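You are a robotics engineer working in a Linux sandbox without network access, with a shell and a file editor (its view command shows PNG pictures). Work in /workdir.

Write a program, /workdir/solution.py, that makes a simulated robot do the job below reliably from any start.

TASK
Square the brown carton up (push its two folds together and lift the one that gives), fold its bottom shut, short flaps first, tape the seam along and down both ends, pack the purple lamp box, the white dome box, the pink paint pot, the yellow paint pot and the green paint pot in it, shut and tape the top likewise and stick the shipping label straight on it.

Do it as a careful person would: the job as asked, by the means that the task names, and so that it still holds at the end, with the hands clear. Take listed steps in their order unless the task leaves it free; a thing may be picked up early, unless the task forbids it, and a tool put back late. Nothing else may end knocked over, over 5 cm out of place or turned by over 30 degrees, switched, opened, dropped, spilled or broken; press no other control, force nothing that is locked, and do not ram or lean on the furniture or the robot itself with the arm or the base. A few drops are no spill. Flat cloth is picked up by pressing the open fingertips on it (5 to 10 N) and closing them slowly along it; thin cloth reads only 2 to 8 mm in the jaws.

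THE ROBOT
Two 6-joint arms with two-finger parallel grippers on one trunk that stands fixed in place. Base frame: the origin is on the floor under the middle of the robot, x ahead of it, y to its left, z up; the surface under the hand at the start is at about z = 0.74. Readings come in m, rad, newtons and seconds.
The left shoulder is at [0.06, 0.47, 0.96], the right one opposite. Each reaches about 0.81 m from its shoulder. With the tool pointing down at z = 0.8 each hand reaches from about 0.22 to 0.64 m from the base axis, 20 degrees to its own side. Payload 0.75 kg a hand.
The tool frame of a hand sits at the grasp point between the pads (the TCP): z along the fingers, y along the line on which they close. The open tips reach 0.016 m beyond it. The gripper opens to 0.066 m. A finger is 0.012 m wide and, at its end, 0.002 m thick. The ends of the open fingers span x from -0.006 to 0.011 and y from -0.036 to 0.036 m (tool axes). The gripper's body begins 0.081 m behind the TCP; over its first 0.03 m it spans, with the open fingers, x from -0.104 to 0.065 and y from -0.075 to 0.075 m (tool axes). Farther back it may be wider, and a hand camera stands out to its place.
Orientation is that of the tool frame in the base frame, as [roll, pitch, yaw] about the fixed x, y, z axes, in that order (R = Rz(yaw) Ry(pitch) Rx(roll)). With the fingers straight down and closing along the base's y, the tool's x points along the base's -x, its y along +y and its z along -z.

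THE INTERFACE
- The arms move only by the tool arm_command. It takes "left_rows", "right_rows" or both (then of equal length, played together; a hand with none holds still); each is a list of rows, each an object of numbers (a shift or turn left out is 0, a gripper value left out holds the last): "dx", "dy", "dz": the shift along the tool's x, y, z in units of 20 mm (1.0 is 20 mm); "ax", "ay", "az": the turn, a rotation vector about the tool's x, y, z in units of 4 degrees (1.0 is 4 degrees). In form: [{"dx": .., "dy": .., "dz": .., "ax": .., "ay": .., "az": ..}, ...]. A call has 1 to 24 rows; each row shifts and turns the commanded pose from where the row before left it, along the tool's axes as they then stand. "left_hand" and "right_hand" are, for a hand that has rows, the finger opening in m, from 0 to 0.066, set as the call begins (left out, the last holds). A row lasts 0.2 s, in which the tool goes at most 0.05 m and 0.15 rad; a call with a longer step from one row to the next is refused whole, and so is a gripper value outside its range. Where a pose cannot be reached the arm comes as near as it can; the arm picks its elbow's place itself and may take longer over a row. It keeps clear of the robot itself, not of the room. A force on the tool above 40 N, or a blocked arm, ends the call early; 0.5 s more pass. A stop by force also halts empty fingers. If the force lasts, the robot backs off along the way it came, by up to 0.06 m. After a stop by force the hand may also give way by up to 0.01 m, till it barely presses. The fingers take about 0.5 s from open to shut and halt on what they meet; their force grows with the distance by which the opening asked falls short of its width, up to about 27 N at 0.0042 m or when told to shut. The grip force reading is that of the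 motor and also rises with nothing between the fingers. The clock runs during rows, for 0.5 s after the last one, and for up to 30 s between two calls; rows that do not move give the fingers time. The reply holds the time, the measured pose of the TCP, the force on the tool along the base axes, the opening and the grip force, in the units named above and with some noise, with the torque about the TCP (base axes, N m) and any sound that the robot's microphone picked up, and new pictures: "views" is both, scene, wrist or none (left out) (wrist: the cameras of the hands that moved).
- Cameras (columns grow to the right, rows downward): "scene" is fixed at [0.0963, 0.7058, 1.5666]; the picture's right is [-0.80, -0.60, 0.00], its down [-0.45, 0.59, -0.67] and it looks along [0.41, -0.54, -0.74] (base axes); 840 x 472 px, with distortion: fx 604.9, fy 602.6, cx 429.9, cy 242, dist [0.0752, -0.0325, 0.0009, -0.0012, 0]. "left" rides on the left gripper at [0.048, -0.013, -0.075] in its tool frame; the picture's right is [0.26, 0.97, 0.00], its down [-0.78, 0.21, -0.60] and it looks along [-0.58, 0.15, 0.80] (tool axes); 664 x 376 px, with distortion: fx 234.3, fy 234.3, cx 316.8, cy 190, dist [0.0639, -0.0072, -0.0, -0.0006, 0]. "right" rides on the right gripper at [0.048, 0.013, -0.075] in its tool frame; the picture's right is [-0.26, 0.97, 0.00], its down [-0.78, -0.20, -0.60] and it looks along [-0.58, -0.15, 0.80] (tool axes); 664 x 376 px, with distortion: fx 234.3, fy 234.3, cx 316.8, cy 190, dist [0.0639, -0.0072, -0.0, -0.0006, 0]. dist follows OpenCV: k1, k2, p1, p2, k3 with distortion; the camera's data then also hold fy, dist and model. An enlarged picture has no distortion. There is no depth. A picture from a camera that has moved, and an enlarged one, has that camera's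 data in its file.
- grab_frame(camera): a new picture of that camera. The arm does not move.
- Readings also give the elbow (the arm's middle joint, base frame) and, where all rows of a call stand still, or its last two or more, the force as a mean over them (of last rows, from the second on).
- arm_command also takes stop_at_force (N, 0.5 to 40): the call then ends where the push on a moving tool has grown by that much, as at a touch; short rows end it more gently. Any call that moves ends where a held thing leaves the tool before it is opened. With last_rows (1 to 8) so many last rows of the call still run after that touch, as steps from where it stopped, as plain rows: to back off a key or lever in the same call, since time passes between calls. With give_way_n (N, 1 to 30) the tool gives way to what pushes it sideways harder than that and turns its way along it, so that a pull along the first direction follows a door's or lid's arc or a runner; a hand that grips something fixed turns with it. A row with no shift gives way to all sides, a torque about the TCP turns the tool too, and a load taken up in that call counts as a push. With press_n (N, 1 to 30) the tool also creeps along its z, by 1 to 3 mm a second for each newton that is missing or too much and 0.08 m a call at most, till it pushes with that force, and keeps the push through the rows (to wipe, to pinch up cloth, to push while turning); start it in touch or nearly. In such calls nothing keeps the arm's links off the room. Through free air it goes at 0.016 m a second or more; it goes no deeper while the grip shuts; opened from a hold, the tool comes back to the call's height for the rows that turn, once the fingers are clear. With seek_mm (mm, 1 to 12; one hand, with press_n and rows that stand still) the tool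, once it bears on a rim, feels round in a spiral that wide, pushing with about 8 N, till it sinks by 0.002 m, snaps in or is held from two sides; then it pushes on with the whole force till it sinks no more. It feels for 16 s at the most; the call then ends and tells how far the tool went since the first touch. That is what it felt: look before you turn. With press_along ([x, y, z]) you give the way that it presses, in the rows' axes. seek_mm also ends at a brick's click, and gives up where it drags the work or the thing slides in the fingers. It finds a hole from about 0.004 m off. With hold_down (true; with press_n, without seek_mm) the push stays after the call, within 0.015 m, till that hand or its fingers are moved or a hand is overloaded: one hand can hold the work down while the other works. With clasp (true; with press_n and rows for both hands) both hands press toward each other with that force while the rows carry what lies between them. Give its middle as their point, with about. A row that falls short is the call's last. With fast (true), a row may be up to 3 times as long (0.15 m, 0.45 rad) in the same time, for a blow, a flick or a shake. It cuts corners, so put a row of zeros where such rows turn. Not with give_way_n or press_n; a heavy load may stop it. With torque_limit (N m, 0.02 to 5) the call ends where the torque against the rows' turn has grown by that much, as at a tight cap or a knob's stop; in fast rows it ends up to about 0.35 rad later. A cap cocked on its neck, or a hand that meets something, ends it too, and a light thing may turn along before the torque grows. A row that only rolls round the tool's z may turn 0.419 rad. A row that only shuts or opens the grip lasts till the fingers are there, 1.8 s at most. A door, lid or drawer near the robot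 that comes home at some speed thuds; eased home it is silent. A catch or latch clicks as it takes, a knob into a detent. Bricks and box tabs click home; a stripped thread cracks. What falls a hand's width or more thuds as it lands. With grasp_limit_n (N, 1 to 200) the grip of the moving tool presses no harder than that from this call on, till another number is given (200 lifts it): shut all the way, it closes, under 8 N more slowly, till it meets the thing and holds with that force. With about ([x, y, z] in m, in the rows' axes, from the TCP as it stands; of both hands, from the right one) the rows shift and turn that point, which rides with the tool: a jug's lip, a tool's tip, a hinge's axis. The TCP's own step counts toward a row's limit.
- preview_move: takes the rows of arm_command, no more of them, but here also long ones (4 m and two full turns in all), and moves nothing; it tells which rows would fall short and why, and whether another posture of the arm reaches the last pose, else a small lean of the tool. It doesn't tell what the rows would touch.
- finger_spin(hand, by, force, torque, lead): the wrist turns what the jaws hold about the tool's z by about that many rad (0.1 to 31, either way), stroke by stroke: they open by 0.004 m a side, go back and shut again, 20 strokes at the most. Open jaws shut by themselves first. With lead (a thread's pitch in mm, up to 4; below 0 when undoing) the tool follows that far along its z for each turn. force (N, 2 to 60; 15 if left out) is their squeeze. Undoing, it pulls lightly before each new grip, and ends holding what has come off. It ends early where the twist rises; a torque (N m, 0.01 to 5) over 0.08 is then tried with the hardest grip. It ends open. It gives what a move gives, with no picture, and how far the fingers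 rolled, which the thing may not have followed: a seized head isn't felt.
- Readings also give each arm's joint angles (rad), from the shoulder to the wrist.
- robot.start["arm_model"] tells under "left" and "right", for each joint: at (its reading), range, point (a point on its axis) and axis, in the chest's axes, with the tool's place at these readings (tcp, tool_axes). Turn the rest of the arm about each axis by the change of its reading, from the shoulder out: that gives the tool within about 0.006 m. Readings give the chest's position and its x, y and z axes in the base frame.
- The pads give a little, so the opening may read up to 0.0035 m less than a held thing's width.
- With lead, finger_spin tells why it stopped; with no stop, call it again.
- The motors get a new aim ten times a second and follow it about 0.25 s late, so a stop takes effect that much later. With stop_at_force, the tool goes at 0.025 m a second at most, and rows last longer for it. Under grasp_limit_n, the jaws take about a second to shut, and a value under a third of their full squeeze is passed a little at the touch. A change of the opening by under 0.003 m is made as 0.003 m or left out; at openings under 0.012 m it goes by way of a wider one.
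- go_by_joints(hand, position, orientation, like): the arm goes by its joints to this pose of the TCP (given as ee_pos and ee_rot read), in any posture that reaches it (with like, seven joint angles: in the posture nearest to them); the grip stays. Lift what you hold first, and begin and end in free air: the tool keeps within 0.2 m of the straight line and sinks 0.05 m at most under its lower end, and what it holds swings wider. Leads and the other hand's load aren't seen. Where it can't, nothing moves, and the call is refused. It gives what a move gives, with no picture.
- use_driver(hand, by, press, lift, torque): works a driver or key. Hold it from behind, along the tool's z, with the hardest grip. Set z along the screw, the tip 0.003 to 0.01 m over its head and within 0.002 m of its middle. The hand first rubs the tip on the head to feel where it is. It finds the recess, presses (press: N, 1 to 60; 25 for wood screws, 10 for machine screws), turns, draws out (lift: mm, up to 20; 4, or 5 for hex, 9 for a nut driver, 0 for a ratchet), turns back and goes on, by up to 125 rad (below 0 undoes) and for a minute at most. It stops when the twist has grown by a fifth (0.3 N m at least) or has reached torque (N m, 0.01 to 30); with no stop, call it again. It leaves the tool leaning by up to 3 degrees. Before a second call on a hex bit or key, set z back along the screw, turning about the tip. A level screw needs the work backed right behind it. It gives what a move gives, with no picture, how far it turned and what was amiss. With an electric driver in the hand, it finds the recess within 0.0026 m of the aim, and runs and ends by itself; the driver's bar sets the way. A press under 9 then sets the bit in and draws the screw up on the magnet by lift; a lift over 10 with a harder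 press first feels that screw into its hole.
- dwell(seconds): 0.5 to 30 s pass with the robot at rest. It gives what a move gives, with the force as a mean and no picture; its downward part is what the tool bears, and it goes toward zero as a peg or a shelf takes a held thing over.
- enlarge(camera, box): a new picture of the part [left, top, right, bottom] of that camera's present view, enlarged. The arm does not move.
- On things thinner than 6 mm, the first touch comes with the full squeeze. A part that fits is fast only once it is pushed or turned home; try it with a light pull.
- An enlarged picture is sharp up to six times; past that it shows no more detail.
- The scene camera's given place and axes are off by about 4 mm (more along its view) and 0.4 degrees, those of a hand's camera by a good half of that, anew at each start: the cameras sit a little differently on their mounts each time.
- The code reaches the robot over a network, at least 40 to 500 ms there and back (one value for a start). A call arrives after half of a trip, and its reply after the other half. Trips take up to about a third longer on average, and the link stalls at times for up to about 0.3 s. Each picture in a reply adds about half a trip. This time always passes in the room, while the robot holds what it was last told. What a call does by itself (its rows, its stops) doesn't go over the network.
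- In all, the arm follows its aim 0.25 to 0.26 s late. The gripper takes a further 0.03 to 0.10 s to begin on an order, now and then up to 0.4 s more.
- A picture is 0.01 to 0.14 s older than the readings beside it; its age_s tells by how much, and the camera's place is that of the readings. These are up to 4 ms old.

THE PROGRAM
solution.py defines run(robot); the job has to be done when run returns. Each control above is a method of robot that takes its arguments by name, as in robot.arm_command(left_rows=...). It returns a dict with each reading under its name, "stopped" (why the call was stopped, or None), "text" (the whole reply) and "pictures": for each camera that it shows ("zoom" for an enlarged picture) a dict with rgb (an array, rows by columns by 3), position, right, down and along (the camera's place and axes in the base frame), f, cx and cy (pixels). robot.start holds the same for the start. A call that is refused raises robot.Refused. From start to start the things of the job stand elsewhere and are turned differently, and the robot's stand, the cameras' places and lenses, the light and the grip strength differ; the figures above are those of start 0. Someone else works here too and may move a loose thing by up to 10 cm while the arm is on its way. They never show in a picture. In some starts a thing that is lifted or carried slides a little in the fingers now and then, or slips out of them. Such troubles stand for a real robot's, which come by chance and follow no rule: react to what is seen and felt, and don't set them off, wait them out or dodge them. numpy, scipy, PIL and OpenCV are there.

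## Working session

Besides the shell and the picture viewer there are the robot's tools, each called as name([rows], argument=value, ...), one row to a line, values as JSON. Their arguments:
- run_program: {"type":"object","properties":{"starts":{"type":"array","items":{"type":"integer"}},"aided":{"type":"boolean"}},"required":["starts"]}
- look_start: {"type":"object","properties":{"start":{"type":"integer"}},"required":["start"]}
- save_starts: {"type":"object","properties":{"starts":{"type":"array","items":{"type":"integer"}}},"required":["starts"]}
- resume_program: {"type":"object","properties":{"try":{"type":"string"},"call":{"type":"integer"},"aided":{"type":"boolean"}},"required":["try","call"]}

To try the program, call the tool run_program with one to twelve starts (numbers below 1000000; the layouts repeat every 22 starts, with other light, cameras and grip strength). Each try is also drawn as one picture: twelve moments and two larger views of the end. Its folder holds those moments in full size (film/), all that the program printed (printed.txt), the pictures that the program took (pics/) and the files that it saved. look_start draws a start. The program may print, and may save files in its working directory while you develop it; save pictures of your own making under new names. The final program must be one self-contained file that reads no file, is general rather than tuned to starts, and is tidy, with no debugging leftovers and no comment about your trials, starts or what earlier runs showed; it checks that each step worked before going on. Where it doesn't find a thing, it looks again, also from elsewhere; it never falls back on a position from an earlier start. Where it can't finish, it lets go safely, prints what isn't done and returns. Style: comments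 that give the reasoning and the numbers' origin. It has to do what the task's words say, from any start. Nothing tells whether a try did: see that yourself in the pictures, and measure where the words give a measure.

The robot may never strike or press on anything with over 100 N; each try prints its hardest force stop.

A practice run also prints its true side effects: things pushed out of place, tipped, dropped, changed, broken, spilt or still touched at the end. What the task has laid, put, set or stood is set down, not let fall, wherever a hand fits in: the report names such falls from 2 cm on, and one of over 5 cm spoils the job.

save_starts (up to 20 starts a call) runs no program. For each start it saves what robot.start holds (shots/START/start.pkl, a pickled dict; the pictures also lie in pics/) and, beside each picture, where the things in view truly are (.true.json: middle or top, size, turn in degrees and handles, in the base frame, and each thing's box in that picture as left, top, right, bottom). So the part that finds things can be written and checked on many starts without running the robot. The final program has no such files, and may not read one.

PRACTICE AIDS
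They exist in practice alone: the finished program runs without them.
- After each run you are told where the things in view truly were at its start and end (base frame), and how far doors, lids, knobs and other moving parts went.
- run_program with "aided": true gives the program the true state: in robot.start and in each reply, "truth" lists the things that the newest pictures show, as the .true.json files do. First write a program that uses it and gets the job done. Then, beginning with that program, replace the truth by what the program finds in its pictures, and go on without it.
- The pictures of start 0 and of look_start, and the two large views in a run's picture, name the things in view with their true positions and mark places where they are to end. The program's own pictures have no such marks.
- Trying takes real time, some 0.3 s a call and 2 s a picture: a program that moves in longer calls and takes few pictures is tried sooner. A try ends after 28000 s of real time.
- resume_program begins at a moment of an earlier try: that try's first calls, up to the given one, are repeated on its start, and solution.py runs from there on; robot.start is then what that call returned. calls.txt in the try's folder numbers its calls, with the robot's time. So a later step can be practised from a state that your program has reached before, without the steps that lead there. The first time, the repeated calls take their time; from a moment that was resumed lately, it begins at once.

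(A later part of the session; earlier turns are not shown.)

run_program(starts=[93,94,95,96,97,98,99,100,101,102,103,104])

```text
start 93: the program ran to its end; ended at 1613 s after 653 calls; force stops 0; side effects: none; picture: runs/104_start93/film.png
truly, at the start (base frame, m): brown carton middle [0.436, 0.017, 0.742], turned -106.0 degrees; purple lamp box middle [0.29, -0.362, 0.756], turned -103.0 degrees; brown carton inside top [0.393, 0.029, 0.828], turned -106.0 degrees; white dome box middle [0.388, -0.519, 0.76], turned 52.0 degrees; pink paint pot middle [0.373, 0.331, 0.76], turned -133.0 degrees; yellow paint pot middle [0.458, 0.497, 0.76], turned 144.0 degrees; green paint pot middle [0.287, 0.194, 0.76], turned 130.0 degrees; shipping label middle [0.497, 0.279, 0.815], turned -93.0 degrees; brown carton back bottom flap middle [0.299, -0.12, 0.752], turned to 0.0 degrees (shut 90.0, open 0.0); brown carton back wall middle [0.389, -0.146, 0.752], turned to 178.0 degrees (shut 90.0, open 0.0); brown carton right bottom flap middle [0.293, -0.155, 0.745], turned to -0.0 degrees (shut 90.0, open 0.0); brown carton right wall middle [0.379, -0.18, 0.745], turned to 2.0 degrees (shut 90.0, open 0.0); brown carton left bottom flap middle [0.359, 0.076, 0.749], turned to 0.0 degrees (shut 90.0, open 0.0); brown carton front bottom flap middle [0.346, 0.043, 0.742], turned to 0.0 degrees (shut 90.0, open 0.0); label feeder middle [0.523, 0.278, 0.777], turned -93.0 degrees; brown carton left wall middle [0.445, 0.051, 0.749], turned to 2.0 degrees (shut 90.0, open 0.0)
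truly, at the end (base frame, m): brown carton middle [0.449, 0.064, 0.792], turned -44.0 degrees; shipping label middle [0.358, -0.026, 0.845], turned -135.0 degrees; label feeder middle [0.523, 0.278, 0.777], turned -93.0 degrees; brown carton left top flap middle [0.332, 0.056, 0.835], turned to 95.6 degrees (shut 90.0, open 0.0); brown carton left wall middle [0.301, 0.086, 0.792], turned to 89.9 degrees (shut 90.0, open 0.0)
truly, parts that move: brown carton back bottom flap turns from 90 (shut) to 0 (open) degrees: 0 at the start, -2.4 to 90.5 on the way, 90 at the end; brown carton back wall turns from 90 (shut) to 0 (open) degrees: 178 at the start, 45 to 178 on the way, 90.1 at the end; brown carton right bottom flap turns from 90 (shut) to 0 (open) degrees: -0 at the start, -0 to 152.5 on the way, 89.7 at the end; brown carton right wall turns from 90 (shut) to 0 (open) degrees: 2 at the start, 2 to 135 on the way, 89.9 at the end; brown carton left bottom flap turns from 90 (shut) to 0 (open) degrees: 0 at the start, 0 to 153.4 on the way, 89.7 at the end; brown carton front bottom flap turns from 90 (shut) to 0 (open) degrees: 0 at the start, 0 to 90.5 on the way, 90 at the end; brown carton left wall turns from 90 (shut) to 0 (open) degrees: 2 at the start, 2 to 94.1 on the way, 89.9 at the end; brown carton left top flap turns from 90 (shut) to 0 (open) degrees: 0 at the start, 0 to 156.7 on the way, 95.6 at the end
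Trouble: the carton sprang back too far.
The carton is packed, taped and labelled.

start 94: the program ran to its end; ended at 1729 s after 700 calls; force stops 0; side effects: none; picture: runs/104_start94/film.png
truly, at the start (base frame, m): brown carton middle [0.46, -0.01, 0.742], turned -93.0 degrees; purple lamp box middle [0.385, -0.452, 0.756], turned -90.0 degrees; brown carton inside top [0.415, -0.008, 0.828], turned -93.0 degrees; white dome box middle [0.57, -0.622, 0.76], turned 157.0 degrees; pink paint pot middle [0.463, 0.227, 0.76], turned 1.0 degrees; yellow paint pot middle [0.402, 0.325, 0.76], turned -61.0 degrees; green paint pot middle [0.514, 0.344, 0.76], turned -67.0 degrees; shipping label middle [0.626, 0.25, 0.815], turned -74.0 degrees; brown carton back bottom flap middle [0.357, -0.175, 0.752], turned to 0.0 degrees (shut 90.0, open 0.0); brown carton back wall middle [0.451, -0.18, 0.752], turned to 178.0 degrees (shut 90.0, open 0.0); brown carton front bottom flap middle [0.366, -0.005, 0.742], turned to 0.0 degrees (shut 90.0, open 0.0); brown carton left bottom flap middle [0.372, 0.03, 0.749], turned to 0.0 degrees (shut 90.0, open 0.0); brown carton left wall middle [0.461, 0.025, 0.749], turned to 2.0 degrees (shut 90.0, open 0.0); brown carton back top flap middle [0.544, -0.184, 0.752], turned to 0.0 degrees (shut 90.0, open 0.0); brown carton front top flap middle [0.553, -0.015, 0.742], turned to 0.0 degrees (shut 90.0, open 0.0); brown carton left top flap middle [0.551, 0.02, 0.749], turned to 0.0 degrees (shut 90.0, open 0.0)
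truly, at the end (base frame, m): brown carton middle [0.505, 0.051, 0.792], turned -42.0 degrees; shipping label middle [0.42, -0.043, 0.845], turned -132.0 degrees; red tape gun middle [0.594, -0.46, 0.769], turned 3.0 degrees; brown carton back top flap middle [0.422, -0.049, 0.843], turned to 90.3 degrees (shut 90.0, open 0.0); brown carton back wall middle [0.393, -0.081, 0.792], turned to 92.2 degrees (shut 90.0, open 0.0); brown carton right top flap middle [0.506, -0.069, 0.834], turned to 96.4 degrees (shut 90.0, open 0.0)
truly, parts that move: brown carton back bottom flap turns from 90 (shut) to 0 (open) degrees: 0 at the start, -2.5 to 90.4 on the way, 90 at the end; brown carton back wall turns from 90 (shut) to 0 (open) degrees: 178 at the start, 45 to 178 on the way, 92.2 at the end; brown carton front bottom flap turns from 90 (shut) to 0 (open) degrees: 0 at the start, 0 to 90.4 on the way, 90 at the end; brown carton left bottom flap turns from 90 (shut) to 0 (open) degrees: 0 at the start, 0 to 153.3 on the way, 89.7 at the end; brown carton left wall turns from 90 (shut) to 0 (open) degrees: 2 at the start, 2 to 135 on the way, 87.8 at the end; brown carton back top flap turns from 90 (shut) to 0 (open) degrees: 0 at the start, -72.2 to 90.4 on the way, 90.3 at the end; brown carton front top flap turns from 90 (shut) to 0 (open) degrees: 0 at the start, -74.1 to 90.4 on the way, 90.3 at the end; brown carton left top flap turns from 90 (shut) to 0 (open) degrees: 0 at the start, 0 to 157.4 on the way, 95.7 at the end
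Trouble: the tape tore.
Trouble: no clear way was found for the right arm.
Trouble: the tape tore.
The carton is packed, taped and labelled.

start 95: the program ran to its end; ended at 1419 s after 575 calls; force stops 0; side effects: none; picture: runs/104_start95/film.png
truly, at the start (base frame, m): brown carton middle [0.461, 0.158, 0.742], turned -98.0 degrees; purple lamp box middle [0.368, -0.209, 0.756], turned -107.0 degrees; brown carton inside top [0.417, 0.163, 0.828], turned -98.0 degrees; white dome box middle [0.335, -0.335, 0.76], turned 59.0 degrees; pink paint pot middle [0.381, 0.58, 0.76], turned -53.0 degrees; yellow paint pot middle [0.391, 0.397, 0.76], turned -41.0 degrees; green paint pot middle [0.443, 0.497, 0.76], turned -16.0 degrees; shipping label middle [0.56, 0.453, 0.815], turned -62.0 degrees; brown carton back bottom flap middle [0.346, 0.001, 0.752], turned to 0.0 degrees (shut 90.0, open 0.0); brown carton right bottom flap middle [0.345, -0.034, 0.745], turned to -0.0 degrees (shut 90.0, open 0.0); brown carton back wall middle [0.439, -0.011, 0.752], turned to 178.0 degrees (shut 90.0, open 0.0); brown carton right wall middle [0.434, -0.046, 0.745], turned to 2.0 degrees (shut 90.0, open 0.0); brown carton front bottom flap middle [0.368, 0.17, 0.742], turned to 0.0 degrees (shut 90.0, open 0.0); brown carton left bottom flap middle [0.377, 0.204, 0.749], turned to 0.0 degrees (shut 90.0, open 0.0); label feeder middle [0.583, 0.465, 0.777], turned -62.0 degrees; brown carton back top flap middle [0.532, -0.023, 0.752], turned to 0.0 degrees (shut 90.0, open 0.0)
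truly, at the end (base frame, m): brown carton middle [0.455, 0.061, 0.792], turned -43.0 degrees; shipping label middle [0.366, -0.031, 0.845], turned -134.0 degrees; label feeder middle [0.583, 0.465, 0.777], turned -62.0 degrees; brown carton left top flap middle [0.339, 0.052, 0.835], turned to 95.5 degrees (shut 90.0, open 0.0)
truly, parts that move: brown carton back bottom flap turns from 90 (shut) to 0 (open) degrees: 0 at the start, -2.4 to 90.5 on the way, 90 at the end; brown carton right bottom flap turns from 90 (shut) to 0 (open) degrees: -0 at the start, -0 to 152.6 on the way, 89.7 at the end; brown carton back wall turns from 90 (shut) to 0 (open) degrees: 178 at the start, 45 to 178 on the way, 90.2 at the end; brown carton right wall turns from 90 (shut) to 0 (open) degrees: 2 at the start, 2 to 135 on the way, 89.8 at the end; brown carton front bottom flap turns from 90 (shut) to 0 (open) degrees: 0 at the start, 0 to 90.5 on the way, 90 at the end; brown carton left bottom flap turns from 90 (shut) to 0 (open) degrees: 0 at the start, 0 to 153 on the way, 89.7 at the end; brown carton back top flap turns from 90 (shut) to 0 (open) degrees: 0 at the start, -69.8 to 90.5 on the way, 90.3 at the end; brown carton left wall turns from 90 (shut) to 0 (open) degrees: 2 at the start, 2 to 135 on the way, 89.8 at the end
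Trouble: the yellow is not in the left hand as it should be.
The carton is packed, taped and labelled.

start 96: the program ran to its end; ended at 1444 s after 604 calls; force stops 0; side effects: none; picture: runs/104_start96/film.png
truly, at the start (base frame, m): brown carton middle [0.397, 0.065, 0.742], turned -82.0 degrees; purple lamp box middle [0.325, -0.292, 0.756], turned 105.0 degrees; brown carton inside top [0.353, 0.059, 0.828], turned -82.0 degrees; white dome box middle [0.457, -0.517, 0.76], turned -38.0 degrees; pink paint pot middle [0.429, 0.338, 0.76], turned -90.0 degrees; yellow paint pot middle [0.478, 0.42, 0.76], turned -90.0 degrees; green paint pot middle [0.34, 0.27, 0.76], turned 149.0 degrees; shipping label middle [0.545, 0.238, 0.815], turned -84.0 degrees; brown carton back bottom flap middle [0.327, -0.116, 0.752], turned to 0.0 degrees (shut 90.0, open 0.0); brown carton back wall middle [0.42, -0.104, 0.752], turned to 178.0 degrees (shut 90.0, open 0.0); label feeder middle [0.571, 0.241, 0.777], turned -84.0 degrees; brown carton front bottom flap middle [0.304, 0.052, 0.742], turned to 0.0 degrees (shut 90.0, open 0.0); brown carton back top flap middle [0.513, -0.091, 0.752], turned to 0.0 degrees (shut 90.0, open 0.0); brown carton left bottom flap middle [0.303, 0.087, 0.749], turned to 0.0 degrees (shut 90.0, open 0.0); brown carton left wall middle [0.392, 0.1, 0.749], turned to 2.0 degrees (shut 90.0, open 0.0); brown carton left top flap middle [0.481, 0.112, 0.749], turned to 0.0 degrees (shut 90.0, open 0.0)
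truly, at the end (base frame, m): brown carton middle [0.453, 0.063, 0.792], turned -45.0 degrees; shipping label middle [0.365, -0.027, 0.845], turned -134.0 degrees; red tape gun middle [0.533, -0.348, 0.769], turned 12.0 degrees; brown carton right top flap middle [0.449, -0.057, 0.835], turned to 94.9 degrees (shut 90.0, open 0.0); brown carton back top flap middle [0.366, -0.034, 0.843], turned to 90.2 degrees (shut 90.0, open 0.0)
truly, parts that move: brown carton back bottom flap turns from 90 (shut) to 0 (open) degrees: 0 at the start, -2.4 to 90.4 on the way, 90 at the end; brown carton back wall turns from 90 (shut) to 0 (open) degrees: 178 at the start, 45 to 178 on the way, 92.3 at the end; brown carton front bottom flap turns from 90 (shut) to 0 (open) degrees: 0 at the start, 0 to 90.4 on the way, 90 at the end; brown carton back top flap turns from 90 (shut) to 0 (open) degrees: 0 at the start, -72.4 to 90.4 on the way, 90.2 at the end; brown carton left bottom flap turns from 90 (shut) to 0 (open) degrees: 0 at the start, 0 to 153.9 on the way, 89.7 at the end; brown carton left wall turns from 90 (shut) to 0 (open) degrees: 2 at the start, 2 to 135 on the way, 87.7 at the end; brown carton left top flap turns from 90 (shut) to 0 (open) degrees: 0 at the start, 0 to 157.3 on the way, 95.9 at the end; brown carton front top flap turns from 90 (shut) to 0 (open) degrees: 0 at the start, -75.2 to 90.4 on the way, 90.3 at the end
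The carton is packed, taped and labelled.

start 97: the program ran to its end; ended at 1619 s after 626 calls; force stops 0; side effects: none; picture: runs/104_start97/film.png
truly, at the start (base frame, m): brown carton middle [0.471, -0.027, 0.742], turned -85.0 degrees; purple lamp box middle [0.344, -0.387, 0.756], turned -90.0 degrees; brown carton inside top [0.426, -0.03, 0.828], turned -85.0 degrees; white dome box middle [0.392, -0.649, 0.76], turned -106.0 degrees; pink paint pot middle [0.347, 0.178, 0.76], turned 170.0 degrees; yellow paint pot middle [0.308, 0.322, 0.76], turned -103.0 degrees; green paint pot middle [0.52, 0.418, 0.76], turned -148.0 degrees; shipping label middle [0.5, 0.211, 0.815], turned -119.0 degrees; brown carton back bottom flap middle [0.391, -0.204, 0.752], turned to 0.0 degrees (shut 90.0, open 0.0); brown carton left bottom flap middle [0.378, 0.001, 0.749], turned to 0.0 degrees (shut 90.0, open 0.0); brown carton right bottom flap middle [0.398, -0.238, 0.745], turned to -0.0 degrees (shut 90.0, open 0.0); brown carton back wall middle [0.485, -0.196, 0.752], turned to 178.0 degrees (shut 90.0, open 0.0); brown carton front bottom flap middle [0.377, -0.034, 0.742], turned to 0.0 degrees (shut 90.0, open 0.0); brown carton left wall middle [0.468, 0.009, 0.749], turned to 2.0 degrees (shut 90.0, open 0.0); label feeder middle [0.523, 0.199, 0.777], turned -119.0 degrees; brown carton back top flap middle [0.578, -0.188, 0.752], turned to 0.0 degrees (shut 90.0, open 0.0)
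truly, at the end (base frame, m): brown carton middle [0.455, 0.068, 0.792], turned -41.0 degrees; shipping label middle [0.427, 0.04, 0.845], turned -132.0 degrees; label feeder middle [0.523, 0.199, 0.777], turned -119.0 degrees; red tape gun middle [0.541, -0.475, 0.769], turned 24.0 degrees; brown carton left top flap middle [0.337, 0.055, 0.835], turned to 95.3 degrees (shut 90.0, open 0.0)
truly, parts that move: brown carton back bottom flap turns from 90 (shut) to 0 (open) degrees: 0 at the start, -2.5 to 90.5 on the way, 90 at the end; brown carton left bottom flap turns from 90 (shut) to 0 (open) degrees: 0 at the start, 0 to 154 on the way, 89.7 at the end; brown carton right bottom flap turns from 90 (shut) to 0 (open) degrees: -0 at the start, -0 to 152 on the way, 89.7 at the end; brown carton back wall turns from 90 (shut) to 0 (open) degrees: 178 at the start, 45 to 178 on the way, 89.4 at the end; brown carton front bottom flap turns from 90 (shut) to 0 (open) degrees: 0 at the start, 0 to 90.4 on the way, 90 at the end; brown carton left wall turns from 90 (shut) to 0 (open) degrees: 2 at the start, 2 to 135 on the way, 90.6 at the end; brown carton back top flap turns from 90 (shut) to 0 (open) degrees: 0 at the start, -70.7 to 90.6 on the way, 90.1 at the end; brown carton right wall turns from 90 (shut) to 0 (open) degrees: 2 at the start, 2 to 135 on the way, 90.6 at the end
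The carton is packed, taped and labelled.

start 98: the program ran to its end; ended at 1670 s after 626 calls; force stops 0; side effects: none; picture: runs/104_start98/film.png
truly, at the start (base frame, m): brown carton middle [0.48, 0.035, 0.742], turned -90.0 degrees; purple lamp box middle [0.365, -0.36, 0.756], turned -86.0 degrees; brown carton inside top [0.435, 0.035, 0.828], turned -90.0 degrees; white dome box middle [0.378, -0.571, 0.76], turned 178.0 degrees; pink paint pot middle [0.357, 0.311, 0.76], turned 0.0 degrees; yellow paint pot middle [0.469, 0.304, 0.76], turned 65.0 degrees; green paint pot middle [0.479, 0.437, 0.76], turned 76.0 degrees; shipping label middle [0.555, 0.29, 0.815], turned -90.0 degrees; brown carton back bottom flap middle [0.386, -0.135, 0.752], turned to 0.0 degrees (shut 90.0, open 0.0); brown carton left bottom flap middle [0.39, 0.07, 0.749], turned to 0.0 degrees (shut 90.0, open 0.0); brown carton back wall middle [0.48, -0.135, 0.752], turned to 178.0 degrees (shut 90.0, open 0.0); brown carton left wall middle [0.48, 0.07, 0.749], turned to 2.0 degrees (shut 90.0, open 0.0); brown carton front bottom flap middle [0.386, 0.035, 0.742], turned to 0.0 degrees (shut 90.0, open 0.0); label feeder middle [0.581, 0.29, 0.777], turned -90.0 degrees; brown carton back top flap middle [0.574, -0.135, 0.752], turned to 0.0 degrees (shut 90.0, open 0.0); brown carton left top flap middle [0.57, 0.07, 0.749], turned to 0.0 degrees (shut 90.0, open 0.0)
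truly, at the end (base frame, m): brown carton middle [0.484, 0.066, 0.792], turned -41.0 degrees; shipping label middle [0.398, -0.025, 0.845], turned -131.0 degrees; label feeder middle [0.581, 0.29, 0.777], turned -90.0 degrees; red tape gun middle [0.555, -0.391, 0.769], turned 11.0 degrees; brown carton left top flap middle [0.367, 0.053, 0.835], turned to 95.9 degrees (shut 90.0, open 0.0)
truly, parts that move: brown carton back bottom flap turns from 90 (shut) to 0 (open) degrees: 0 at the start, -2.5 to 90.5 on the way, 90 at the end; brown carton left bottom flap turns from 90 (shut) to 0 (open) degrees: 0 at the start, 0 to 154.4 on the way, 89.7 at the end; brown carton back wall turns from 90 (shut) to 0 (open) degrees: 178 at the start, 45 to 178 on the way, 89.8 at the end; brown carton left wall turns from 90 (shut) to 0 (open) degrees: 2 at the start, 2 to 135 on the way, 90.2 at the end; brown carton front bottom flap turns from 90 (shut) to 0 (open) degrees: 0 at the start, 0 to 90.5 on the way, 90 at the end; brown carton back top flap turns from 90 (shut) to 0 (open) degrees: 0 at the start, -72 to 90.6 on the way, 90.4 at the end; brown carton left top flap turns from 90 (shut) to 0 (open) degrees: 0 at the start, 0 to 157.1 on the way, 95.9 at the end; brown carton front top flap turns from 90 (shut) to 0 (open) degrees: 0 at the start, -73.3 to 90.7 on the way, 90.6 at the end
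Trouble: neither hand can move the green.
Trouble: neither hand can move the green.
Trouble: a move was stopped (out of reach).
The carton is packed, taped and labelled.

start 99: the program ran to its end; ended at 1425 s after 555 calls; force stops 0; side effects: none; picture: runs/104_start99/film.png
truly, at the start (base frame, m): brown carton middle [0.48, 0.085, 0.742], turned -90.0 degrees; purple lamp box middle [0.445, -0.481, 0.756], turned 147.0 degrees; brown carton inside top [0.435, 0.085, 0.828], turned -90.0 degrees; white dome box middle [0.313, -0.424, 0.76], turned 169.0 degrees; pink paint pot middle [0.404, 0.252, 0.76], turned 4.0 degrees; yellow paint pot middle [0.43, 0.347, 0.76], turned -136.0 degrees; green paint pot middle [0.457, 0.494, 0.76], turned -67.0 degrees; shipping label middle [0.555, 0.34, 0.815], turned -90.0 degrees; brown carton back bottom flap middle [0.386, -0.085, 0.752], turned to 0.0 degrees (shut 90.0, open 0.0); brown carton back wall middle [0.48, -0.085, 0.752], turned to 178.0 degrees (shut 90.0, open 0.0); brown carton front bottom flap middle [0.386, 0.085, 0.742], turned to 0.0 degrees (shut 90.0, open 0.0); label feeder middle [0.581, 0.34, 0.777], turned -90.0 degrees; brown carton left bottom flap middle [0.39, 0.12, 0.749], turned to 0.0 degrees (shut 90.0, open 0.0); brown carton left wall middle [0.48, 0.12, 0.749], turned to 2.0 degrees (shut 90.0, open 0.0); brown carton back top flap middle [0.574, -0.085, 0.752], turned to 0.0 degrees (shut 90.0, open 0.0); brown carton left top flap middle [0.57, 0.12, 0.749], turned to 0.0 degrees (shut 90.0, open 0.0)
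truly, at the end (base frame, m): brown carton middle [0.442, 0.056, 0.792], turned -43.0 degrees; white dome box middle [0.41, 0.047, 0.766], turned 138.0 degrees; shipping label middle [0.351, -0.039, 0.845], turned -133.0 degrees; red tape gun middle [0.554, -0.343, 0.769], turned 9.0 degrees; brown carton right top flap middle [0.442, -0.064, 0.835], turned to 95.0 degrees (shut 90.0, open 0.0); brown carton back top flap middle [0.357, -0.044, 0.843], turned to 90.2 degrees (shut 90.0, open 0.0); brown carton right wall middle [0.474, -0.093, 0.792], turned to 88.2 degrees (shut 90.0, open 0.0)
truly, parts that move: brown carton back bottom flap turns from 90 (shut) to 0 (open) degrees: 0 at the start, -2.6 to 90.4 on the way, 90 at the end; brown carton back wall turns from 90 (shut) to 0 (open) degrees: 178 at the start, 45 to 178 on the way, 91.8 at the end; brown carton front bottom flap turns from 90 (shut) to 0 (open) degrees: 0 at the start, 0 to 90.4 on the way, 90 at the end; brown carton left bottom flap turns from 90 (shut) to 0 (open) degrees: 0 at the start, 0 to 153.3 on the way, 89.7 at the end; brown carton left wall turns from 90 (shut) to 0 (open) degrees: 2 at the start, 2 to 135 on the way, 88.2 at the end; brown carton back top flap turns from 90 (shut) to 0 (open) degrees: 0 at the start, -72.2 to 90.4 on the way, 90.2 at the end; brown carton left top flap turns from 90 (shut) to 0 (open) degrees: 0 at the start, 0 to 156.8 on the way, 95.7 at the end; brown carton front top flap turns from 90 (shut) to 0 (open) degrees: 0 at the start, -73.2 to 90.5 on the way, 90.3 at the end
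The carton is packed, taped and labelled.

start 100: the program ran to its end; ended at 1437 s after 605 calls; force stops 0; side effects: none; picture: runs/104_start100/film.png
truly, at the start (base frame, m): brown carton middle [0.405, -0.042, 0.742], turned -70.0 degrees; purple lamp box middle [0.317, -0.389, 0.756], turned -79.0 degrees; brown carton inside top [0.363, -0.057, 0.828], turned -70.0 degrees; white dome box middle [0.32, -0.551, 0.76], turned 140.0 degrees; pink paint pot middle [0.36, 0.164, 0.76], turned -6.0 degrees; yellow paint pot middle [0.49, 0.251, 0.76], turned -144.0 degrees; green paint pot middle [0.397, 0.368, 0.76], turned 7.0 degrees; shipping label middle [0.609, 0.191, 0.815], turned -82.0 degrees; brown carton left wall middle [0.393, -0.009, 0.749], turned to 2.0 degrees (shut 90.0, open 0.0); brown carton left bottom flap middle [0.309, -0.04, 0.749], turned to 0.0 degrees (shut 90.0, open 0.0); brown carton left top flap middle [0.477, 0.022, 0.749], turned to 0.0 degrees (shut 90.0, open 0.0); brown carton front bottom flap middle [0.317, -0.074, 0.742], turned to 0.0 degrees (shut 90.0, open 0.0); brown carton front top flap middle [0.493, -0.01, 0.742], turned to 0.0 degrees (shut 90.0, open 0.0); brown carton back bottom flap middle [0.376, -0.234, 0.752], turned to 0.0 degrees (shut 90.0, open 0.0); brown carton back wall middle [0.464, -0.201, 0.752], turned to 178.0 degrees (shut 90.0, open 0.0); label feeder middle [0.635, 0.194, 0.777], turned -82.0 degrees
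truly, at the end (base frame, m): brown carton middle [0.453, 0.059, 0.792], turned -44.0 degrees; shipping label middle [0.368, -0.036, 0.846], turned -134.0 degrees; red tape gun middle [0.592, -0.445, 0.769], turned 12.0 degrees; brown carton right top flap middle [0.449, -0.058, 0.835], turned to 94.9 degrees (shut 90.0, open 0.0)
truly, parts that move: brown carton left wall turns from 90 (shut) to 0 (open) degrees: 2 at the start, 2 to 135 on the way, 90.1 at the end; brown carton left bottom flap turns from 90 (shut) to 0 (open) degrees: 0 at the start, 0 to 153.6 on the way, 89.7 at the end; brown carton left top flap turns from 90 (shut) to 0 (open) degrees: 0 at the start, 0 to 157.2 on the way, 95.9 at the end; brown carton front bottom flap turns from 90 (shut) to 0 (open) degrees: 0 at the start, 0 to 90.5 on the way, 90 at the end; brown carton front top flap turns from 90 (shut) to 0 (open) degrees: 0 at the start, -74.3 to 90.6 on the way, 90.5 at the end; brown carton back bottom flap turns from 90 (shut) to 0 (open) degrees: 0 at the start, -2.4 to 90.5 on the way, 90 at the end; brown carton back wall turns from 90 (shut) to 0 (open) degrees: 178 at the start, 45 to 178 on the way, 89.9 at the end; brown carton back top flap turns from 90 (shut) to 0 (open) degrees: 0 at the start, -72.3 to 90.6 on the way, 90.3 at the end
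The carton is packed, taped and labelled.

start 101: the program ran to its end; ended at 1460 s after 570 calls; force stops 1, the hardest at 40 N; side effects: none; picture: runs/104_start101/film.png
truly, at the start (base frame, m): brown carton middle [0.43, 0.085, 0.742], turned -90.0 degrees; purple lamp box middle [0.315, -0.31, 0.756], turned -86.0 degrees; brown carton inside top [0.385, 0.085, 0.828], turned -90.0 degrees; white dome box middle [0.277, -0.445, 0.76], turned 58.0 degrees; pink paint pot middle [0.288, 0.419, 0.76], turned -83.0 degrees; yellow paint pot middle [0.449, 0.47, 0.76], turned 35.0 degrees; green paint pot middle [0.413, 0.392, 0.76], turned -105.0 degrees; shipping label middle [0.505, 0.34, 0.815], turned -90.0 degrees; label feeder middle [0.531, 0.34, 0.777], turned -90.0 degrees; brown carton back bottom flap middle [0.336, -0.085, 0.752], turned to 0.0 degrees (shut 90.0, open 0.0); brown carton back wall middle [0.43, -0.085, 0.752], turned to 178.0 degrees (shut 90.0, open 0.0); brown carton left wall middle [0.43, 0.12, 0.749], turned to 2.0 degrees (shut 90.0, open 0.0); brown carton left bottom flap middle [0.34, 0.12, 0.749], turned to 0.0 degrees (shut 90.0, open 0.0); brown carton front bottom flap middle [0.336, 0.085, 0.742], turned to 0.0 degrees (shut 90.0, open 0.0); brown carton left top flap middle [0.52, 0.12, 0.749], turned to 0.0 degrees (shut 90.0, open 0.0); brown carton back top flap middle [0.524, -0.085, 0.752], turned to 0.0 degrees (shut 90.0, open 0.0)
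truly, at the end (base frame, m): brown carton middle [0.453, 0.062, 0.792], turned -44.0 degrees; white dome box middle [0.418, 0.056, 0.766], turned -134.0 degrees; shipping label middle [0.359, -0.031, 0.845], turned -134.0 degrees; red tape gun middle [0.506, -0.338, 0.769], turned 11.0 degrees; brown carton right top flap middle [0.448, -0.054, 0.836], turned to 94.5 degrees (shut 90.0, open 0.0); brown carton back top flap middle [0.361, -0.031, 0.843], turned to 90.4 degrees (shut 90.0, open 0.0); brown carton right wall middle [0.479, -0.085, 0.792], turned to 90.4 degrees (shut 90.0, open 0.0)
truly, parts that move: brown carton back bottom flap turns from 90 (shut) to 0 (open) degrees: 0 at the start, -2.4 to 90.5 on the way, 90 at the end; brown carton back wall turns from 90 (shut) to 0 (open) degrees: 178 at the start, 45 to 178 on the way, 89.6 at the end; brown carton left wall turns from 90 (shut) to 0 (open) degrees: 2 at the start, 2 to 135 on the way, 90.4 at the end; brown carton left bottom flap turns from 90 (shut) to 0 (open) degrees: 0 at the start, 0 to 153.5 on the way, 89.7 at the end; brown carton front bottom flap turns from 90 (shut) to 0 (open) degrees: 0 at the start, 0 to 90.5 on the way, 90 at the end; brown carton left top flap turns from 90 (shut) to 0 (open) degrees: 0 at the start, 0 to 156.5 on the way, 95.5 at the end; brown carton back top flap turns from 90 (shut) to 0 (open) degrees: 0 at the start, -72.9 to 90.6 on the way, 90.4 at the end; brown carton front top flap turns from 90 (shut) to 0 (open) degrees: 0 at the start, -75.8 to 90.5 on the way, 90.4 at the end
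The carton is packed, taped and labelled.

start 102: the program ran to its end; ended at 1719 s after 684 calls; force stops 0; side effects: none; picture: runs/104_start102/film.png
truly, at the start (base frame, m): brown carton middle [0.461, -0.016, 0.742], turned -74.0 degrees; purple lamp box middle [0.373, -0.372, 0.756], turned 80.0 degrees; brown carton inside top [0.418, -0.029, 0.828], turned -74.0 degrees; white dome box middle [0.411, -0.52, 0.76], turned -127.0 degrees; pink paint pot middle [0.545, 0.371, 0.76], turned 33.0 degrees; yellow paint pot middle [0.477, 0.191, 0.76], turned -132.0 degrees; green paint pot middle [0.487, 0.466, 0.76], turned 47.0 degrees; shipping label middle [0.595, 0.208, 0.815], turned -90.0 degrees; brown carton left bottom flap middle [0.365, -0.008, 0.749], turned to 0.0 degrees (shut 90.0, open 0.0); brown carton front bottom flap middle [0.371, -0.042, 0.742], turned to 0.0 degrees (shut 90.0, open 0.0); brown carton back bottom flap middle [0.419, -0.206, 0.752], turned to 0.0 degrees (shut 90.0, open 0.0); brown carton left wall middle [0.452, 0.018, 0.749], turned to 2.0 degrees (shut 90.0, open 0.0); brown carton back wall middle [0.509, -0.179, 0.752], turned to 178.0 degrees (shut 90.0, open 0.0); brown carton right wall middle [0.519, -0.213, 0.745], turned to 2.0 degrees (shut 90.0, open 0.0); brown carton left top flap middle [0.538, 0.043, 0.749], turned to 0.0 degrees (shut 90.0, open 0.0); brown carton front top flap middle [0.551, 0.01, 0.742], turned to 0.0 degrees (shut 90.0, open 0.0)
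truly, at the end (base frame, m): brown carton middle [0.47, 0.054, 0.792], turned -43.0 degrees; shipping label middle [0.377, -0.039, 0.845], turned -133.0 degrees; brown carton left top flap middle [0.354, 0.045, 0.835], turned to 95.5 degrees (shut 90.0, open 0.0)
truly, parts that move: brown carton left bottom flap turns from 90 (shut) to 0 (open) degrees: 0 at the start, 0 to 153.3 on the way, 89.7 at the end; brown carton front bottom flap turns from 90 (shut) to 0 (open) degrees: 0 at the start, 0 to 90.5 on the way, 90 at the end; brown carton back bottom flap turns from 90 (shut) to 0 (open) degrees: 0 at the start, -2.4 to 90.4 on the way, 90 at the end; brown carton left wall turns from 90 (shut) to 0 (open) degrees: 2 at the start, 2 to 94.1 on the way, 89.6 at the end; brown carton back wall turns from 90 (shut) to 0 (open) degrees: 178 at the start, 45 to 178 on the way, 90.4 at the end; brown carton right wall turns from 90 (shut) to 0 (open) degrees: 2 at the start, 2 to 135 on the way, 89.6 at the end; brown carton left top flap turns from 90 (shut) to 0 (open) degrees: 0 at the start, 0 to 157 on the way, 95.5 at the end; brown carton front top flap turns from 90 (shut) to 0 (open) degrees: 0 at the start, -73 to 90.6 on the way, 90.5 at the end
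Trouble: the yellow was moved.
Trouble: the tape was not cut.
The carton is packed, taped and labelled.

start 103: the program ran to its end; ended at 1459 s after 619 calls; force stops 0; side effects: none; picture: runs/104_start103/film.png
truly, at the start (base frame, m): brown carton middle [0.523, -0.007, 0.742], turned -90.0 degrees; purple lamp box middle [0.33, -0.253, 0.756], turned 129.0 degrees; brown carton inside top [0.479, -0.007, 0.828], turned -90.0 degrees; white dome box middle [0.437, -0.534, 0.76], turned 147.0 degrees; pink paint pot middle [0.336, 0.166, 0.76], turned 17.0 degrees; yellow paint pot middle [0.334, 0.072, 0.76], turned -81.0 degrees; green paint pot middle [0.543, 0.453, 0.76], turned -154.0 degrees; shipping label middle [0.434, 0.295, 0.815], turned -64.0 degrees; label feeder middle [0.457, 0.306, 0.777], turned -64.0 degrees; brown carton back bottom flap middle [0.431, -0.178, 0.752], turned to 0.0 degrees (shut 90.0, open 0.0); brown carton right bottom flap middle [0.435, -0.213, 0.745], turned to -0.0 degrees (shut 90.0, open 0.0); brown carton left bottom flap middle [0.433, 0.027, 0.749], turned to 0.0 degrees (shut 90.0, open 0.0); brown carton front bottom flap middle [0.429, -0.008, 0.742], turned to 0.0 degrees (shut 90.0, open 0.0); brown carton left wall middle [0.523, 0.028, 0.749], turned to 2.0 degrees (shut 90.0, open 0.0); brown carton back wall middle [0.525, -0.177, 0.752], turned to 178.0 degrees (shut 90.0, open 0.0); brown carton left top flap middle [0.613, 0.029, 0.749], turned to 0.0 degrees (shut 90.0, open 0.0)
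truly, at the end (base frame, m): brown carton middle [0.455, 0.066, 0.792], turned -44.0 degrees; shipping label middle [0.364, -0.028, 0.845], turned -134.0 degrees; label feeder middle [0.457, 0.306, 0.777], turned -64.0 degrees; brown carton left top flap middle [0.341, 0.057, 0.835], turned to 95.6 degrees (shut 90.0, open 0.0); brown carton left wall middle [0.309, 0.085, 0.792], turned to 88.3 degrees (shut 90.0, open 0.0)
truly, parts that move: brown carton back bottom flap turns from 90 (shut) to 0 (open) degrees: 0 at the start, -2.6 to 90.4 on the way, 90 at the end; brown carton right bottom flap turns from 90 (shut) to 0 (open) degrees: -0 at the start, -0 to 152.2 on the way, 89.7 at the end; brown carton left bottom flap turns from 90 (shut) to 0 (open) degrees: 0 at the start, 0 to 153.8 on the way, 89.7 at the end; brown carton front bottom flap turns from 90 (shut) to 0 (open) degrees: 0 at the start, 0 to 90.4 on the way, 90 at the end; brown carton left wall turns from 90 (shut) to 0 (open) degrees: 2 at the start, 2 to 135 on the way, 88.3 at the end; brown carton back wall turns from 90 (shut) to 0 (open) degrees: 178 at the start, 45 to 178 on the way, 91.7 at the end; brown carton left top flap turns from 90 (shut) to 0 (open) degrees: 0 at the start, 0 to 156.8 on the way, 95.6 at the end; brown carton front top flap turns from 90 (shut) to 0 (open) degrees: 0 at the start, -72.7 to 90.4 on the way, 90.3 at the end
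Trouble: the pink is not in the left hand as it should be.
The carton is packed, taped and labelled.

start 104: the program ran to its end; ended at 1400 s after 557 calls; force stops 0; side effects: none; picture: runs/104_start104/film.png
truly, at the start (base frame, m): brown carton middle [0.4, 0.094, 0.742], turned -82.0 degrees; purple lamp box middle [0.35, -0.272, 0.756], turned -84.0 degrees; brown carton inside top [0.356, 0.088, 0.828], turned -82.0 degrees; white dome box middle [0.366, -0.396, 0.76], turned 116.0 degrees; pink paint pot middle [0.57, 0.545, 0.76], turned -175.0 degrees; yellow paint pot middle [0.428, 0.547, 0.76], turned -60.0 degrees; green paint pot middle [0.374, 0.341, 0.76], turned -52.0 degrees; shipping label middle [0.553, 0.357, 0.815], turned -89.0 degrees; brown carton back bottom flap middle [0.331, -0.087, 0.752], turned to 0.0 degrees (shut 90.0, open 0.0); brown carton back wall middle [0.424, -0.074, 0.752], turned to 178.0 degrees (shut 90.0, open 0.0); brown carton front bottom flap middle [0.307, 0.081, 0.742], turned to 0.0 degrees (shut 90.0, open 0.0); brown carton back top flap middle [0.517, -0.061, 0.752], turned to 0.0 degrees (shut 90.0, open 0.0); brown carton left bottom flap middle [0.306, 0.116, 0.749], turned to 0.0 degrees (shut 90.0, open 0.0); brown carton left wall middle [0.395, 0.129, 0.749], turned to 2.0 degrees (shut 90.0, open 0.0); label feeder middle [0.579, 0.358, 0.777], turned -89.0 degrees; brown carton front top flap middle [0.493, 0.107, 0.742], turned to 0.0 degrees (shut 90.0, open 0.0)
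truly, at the end (base frame, m): brown carton middle [0.442, 0.058, 0.792], turned -43.0 degrees; shipping label middle [0.356, -0.035, 0.845], turned -132.0 degrees; red tape gun middle [0.577, -0.244, 0.769], turned 17.0 degrees; brown carton right top flap middle [0.442, -0.062, 0.835], turned to 95.6 degrees (shut 90.0, open 0.0); brown carton back top flap middle [0.358, -0.042, 0.843], turned to 90.3 degrees (shut 90.0, open 0.0)
truly, parts that move: brown carton back bottom flap turns from 90 (shut) to 0 (open) degrees: 0 at the start, -2.5 to 90.4 on the way, 90 at the end; brown carton back wall turns from 90 (shut) to 0 (open) degrees: 178 at the start, 45 to 178 on the way, 92.1 at the end; brown carton front bottom flap turns from 90 (shut) to 0 (open) degrees: 0 at the start, 0 to 90.4 on the way, 90 at the end; brown carton back top flap turns from 90 (shut) to 0 (open) degrees: 0 at the start, -72.6 to 90.4 on the way, 90.3 at the end; brown carton left bottom flap turns from 90 (shut) to 0 (open) degrees: 0 at the start, 0 to 153.6 on the way, 89.7 at the end; brown carton left wall turns from 90 (shut) to 0 (open) degrees: 2 at the start, 2 to 135 on the way, 87.9 at the end; brown carton front top flap turns from 90 (shut) to 0 (open) degrees: 0 at the start, -71.5 to 90.4 on the way, 90.3 at the end; brown carton left top flap turns from 90 (shut) to 0 (open) degrees: 0 at the start, 0 to 157.2 on the way, 95.8 at the end
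The carton is packed, taped and labelled.
```

```bash
cd /workdir; mkdir -p bak/0151 && cp -r src solution.py bak/0151/; ls runs | grep '^104'; ls runs/104_start94 runs/104_start94/film; cat runs/104_start94/printed.txt | tail -30
```

```text
104_start100
104_start101
104_start102
104_start103
104_start104
104_start93
104_start94
104_start95
104_start96
104_start97
104_start98
104_start99
runs/104_start94:
calls.txt
film
film.png
pics
printed.txt
solution.py

runs/104_start94/film:
00_0s.png
01_37s.png
02_117s.png
03_167s.png
04_255s.png
05_408s.png
06_581s.png
07_887s.png
08_1036s.png
09_1212s.png
10_1497s.png
11_1729s.png
Trouble: the tape tore.
Trouble: no clear way was found for the right arm.
Trouble: the tape tore.
The carton is packed, taped and labelled.
```

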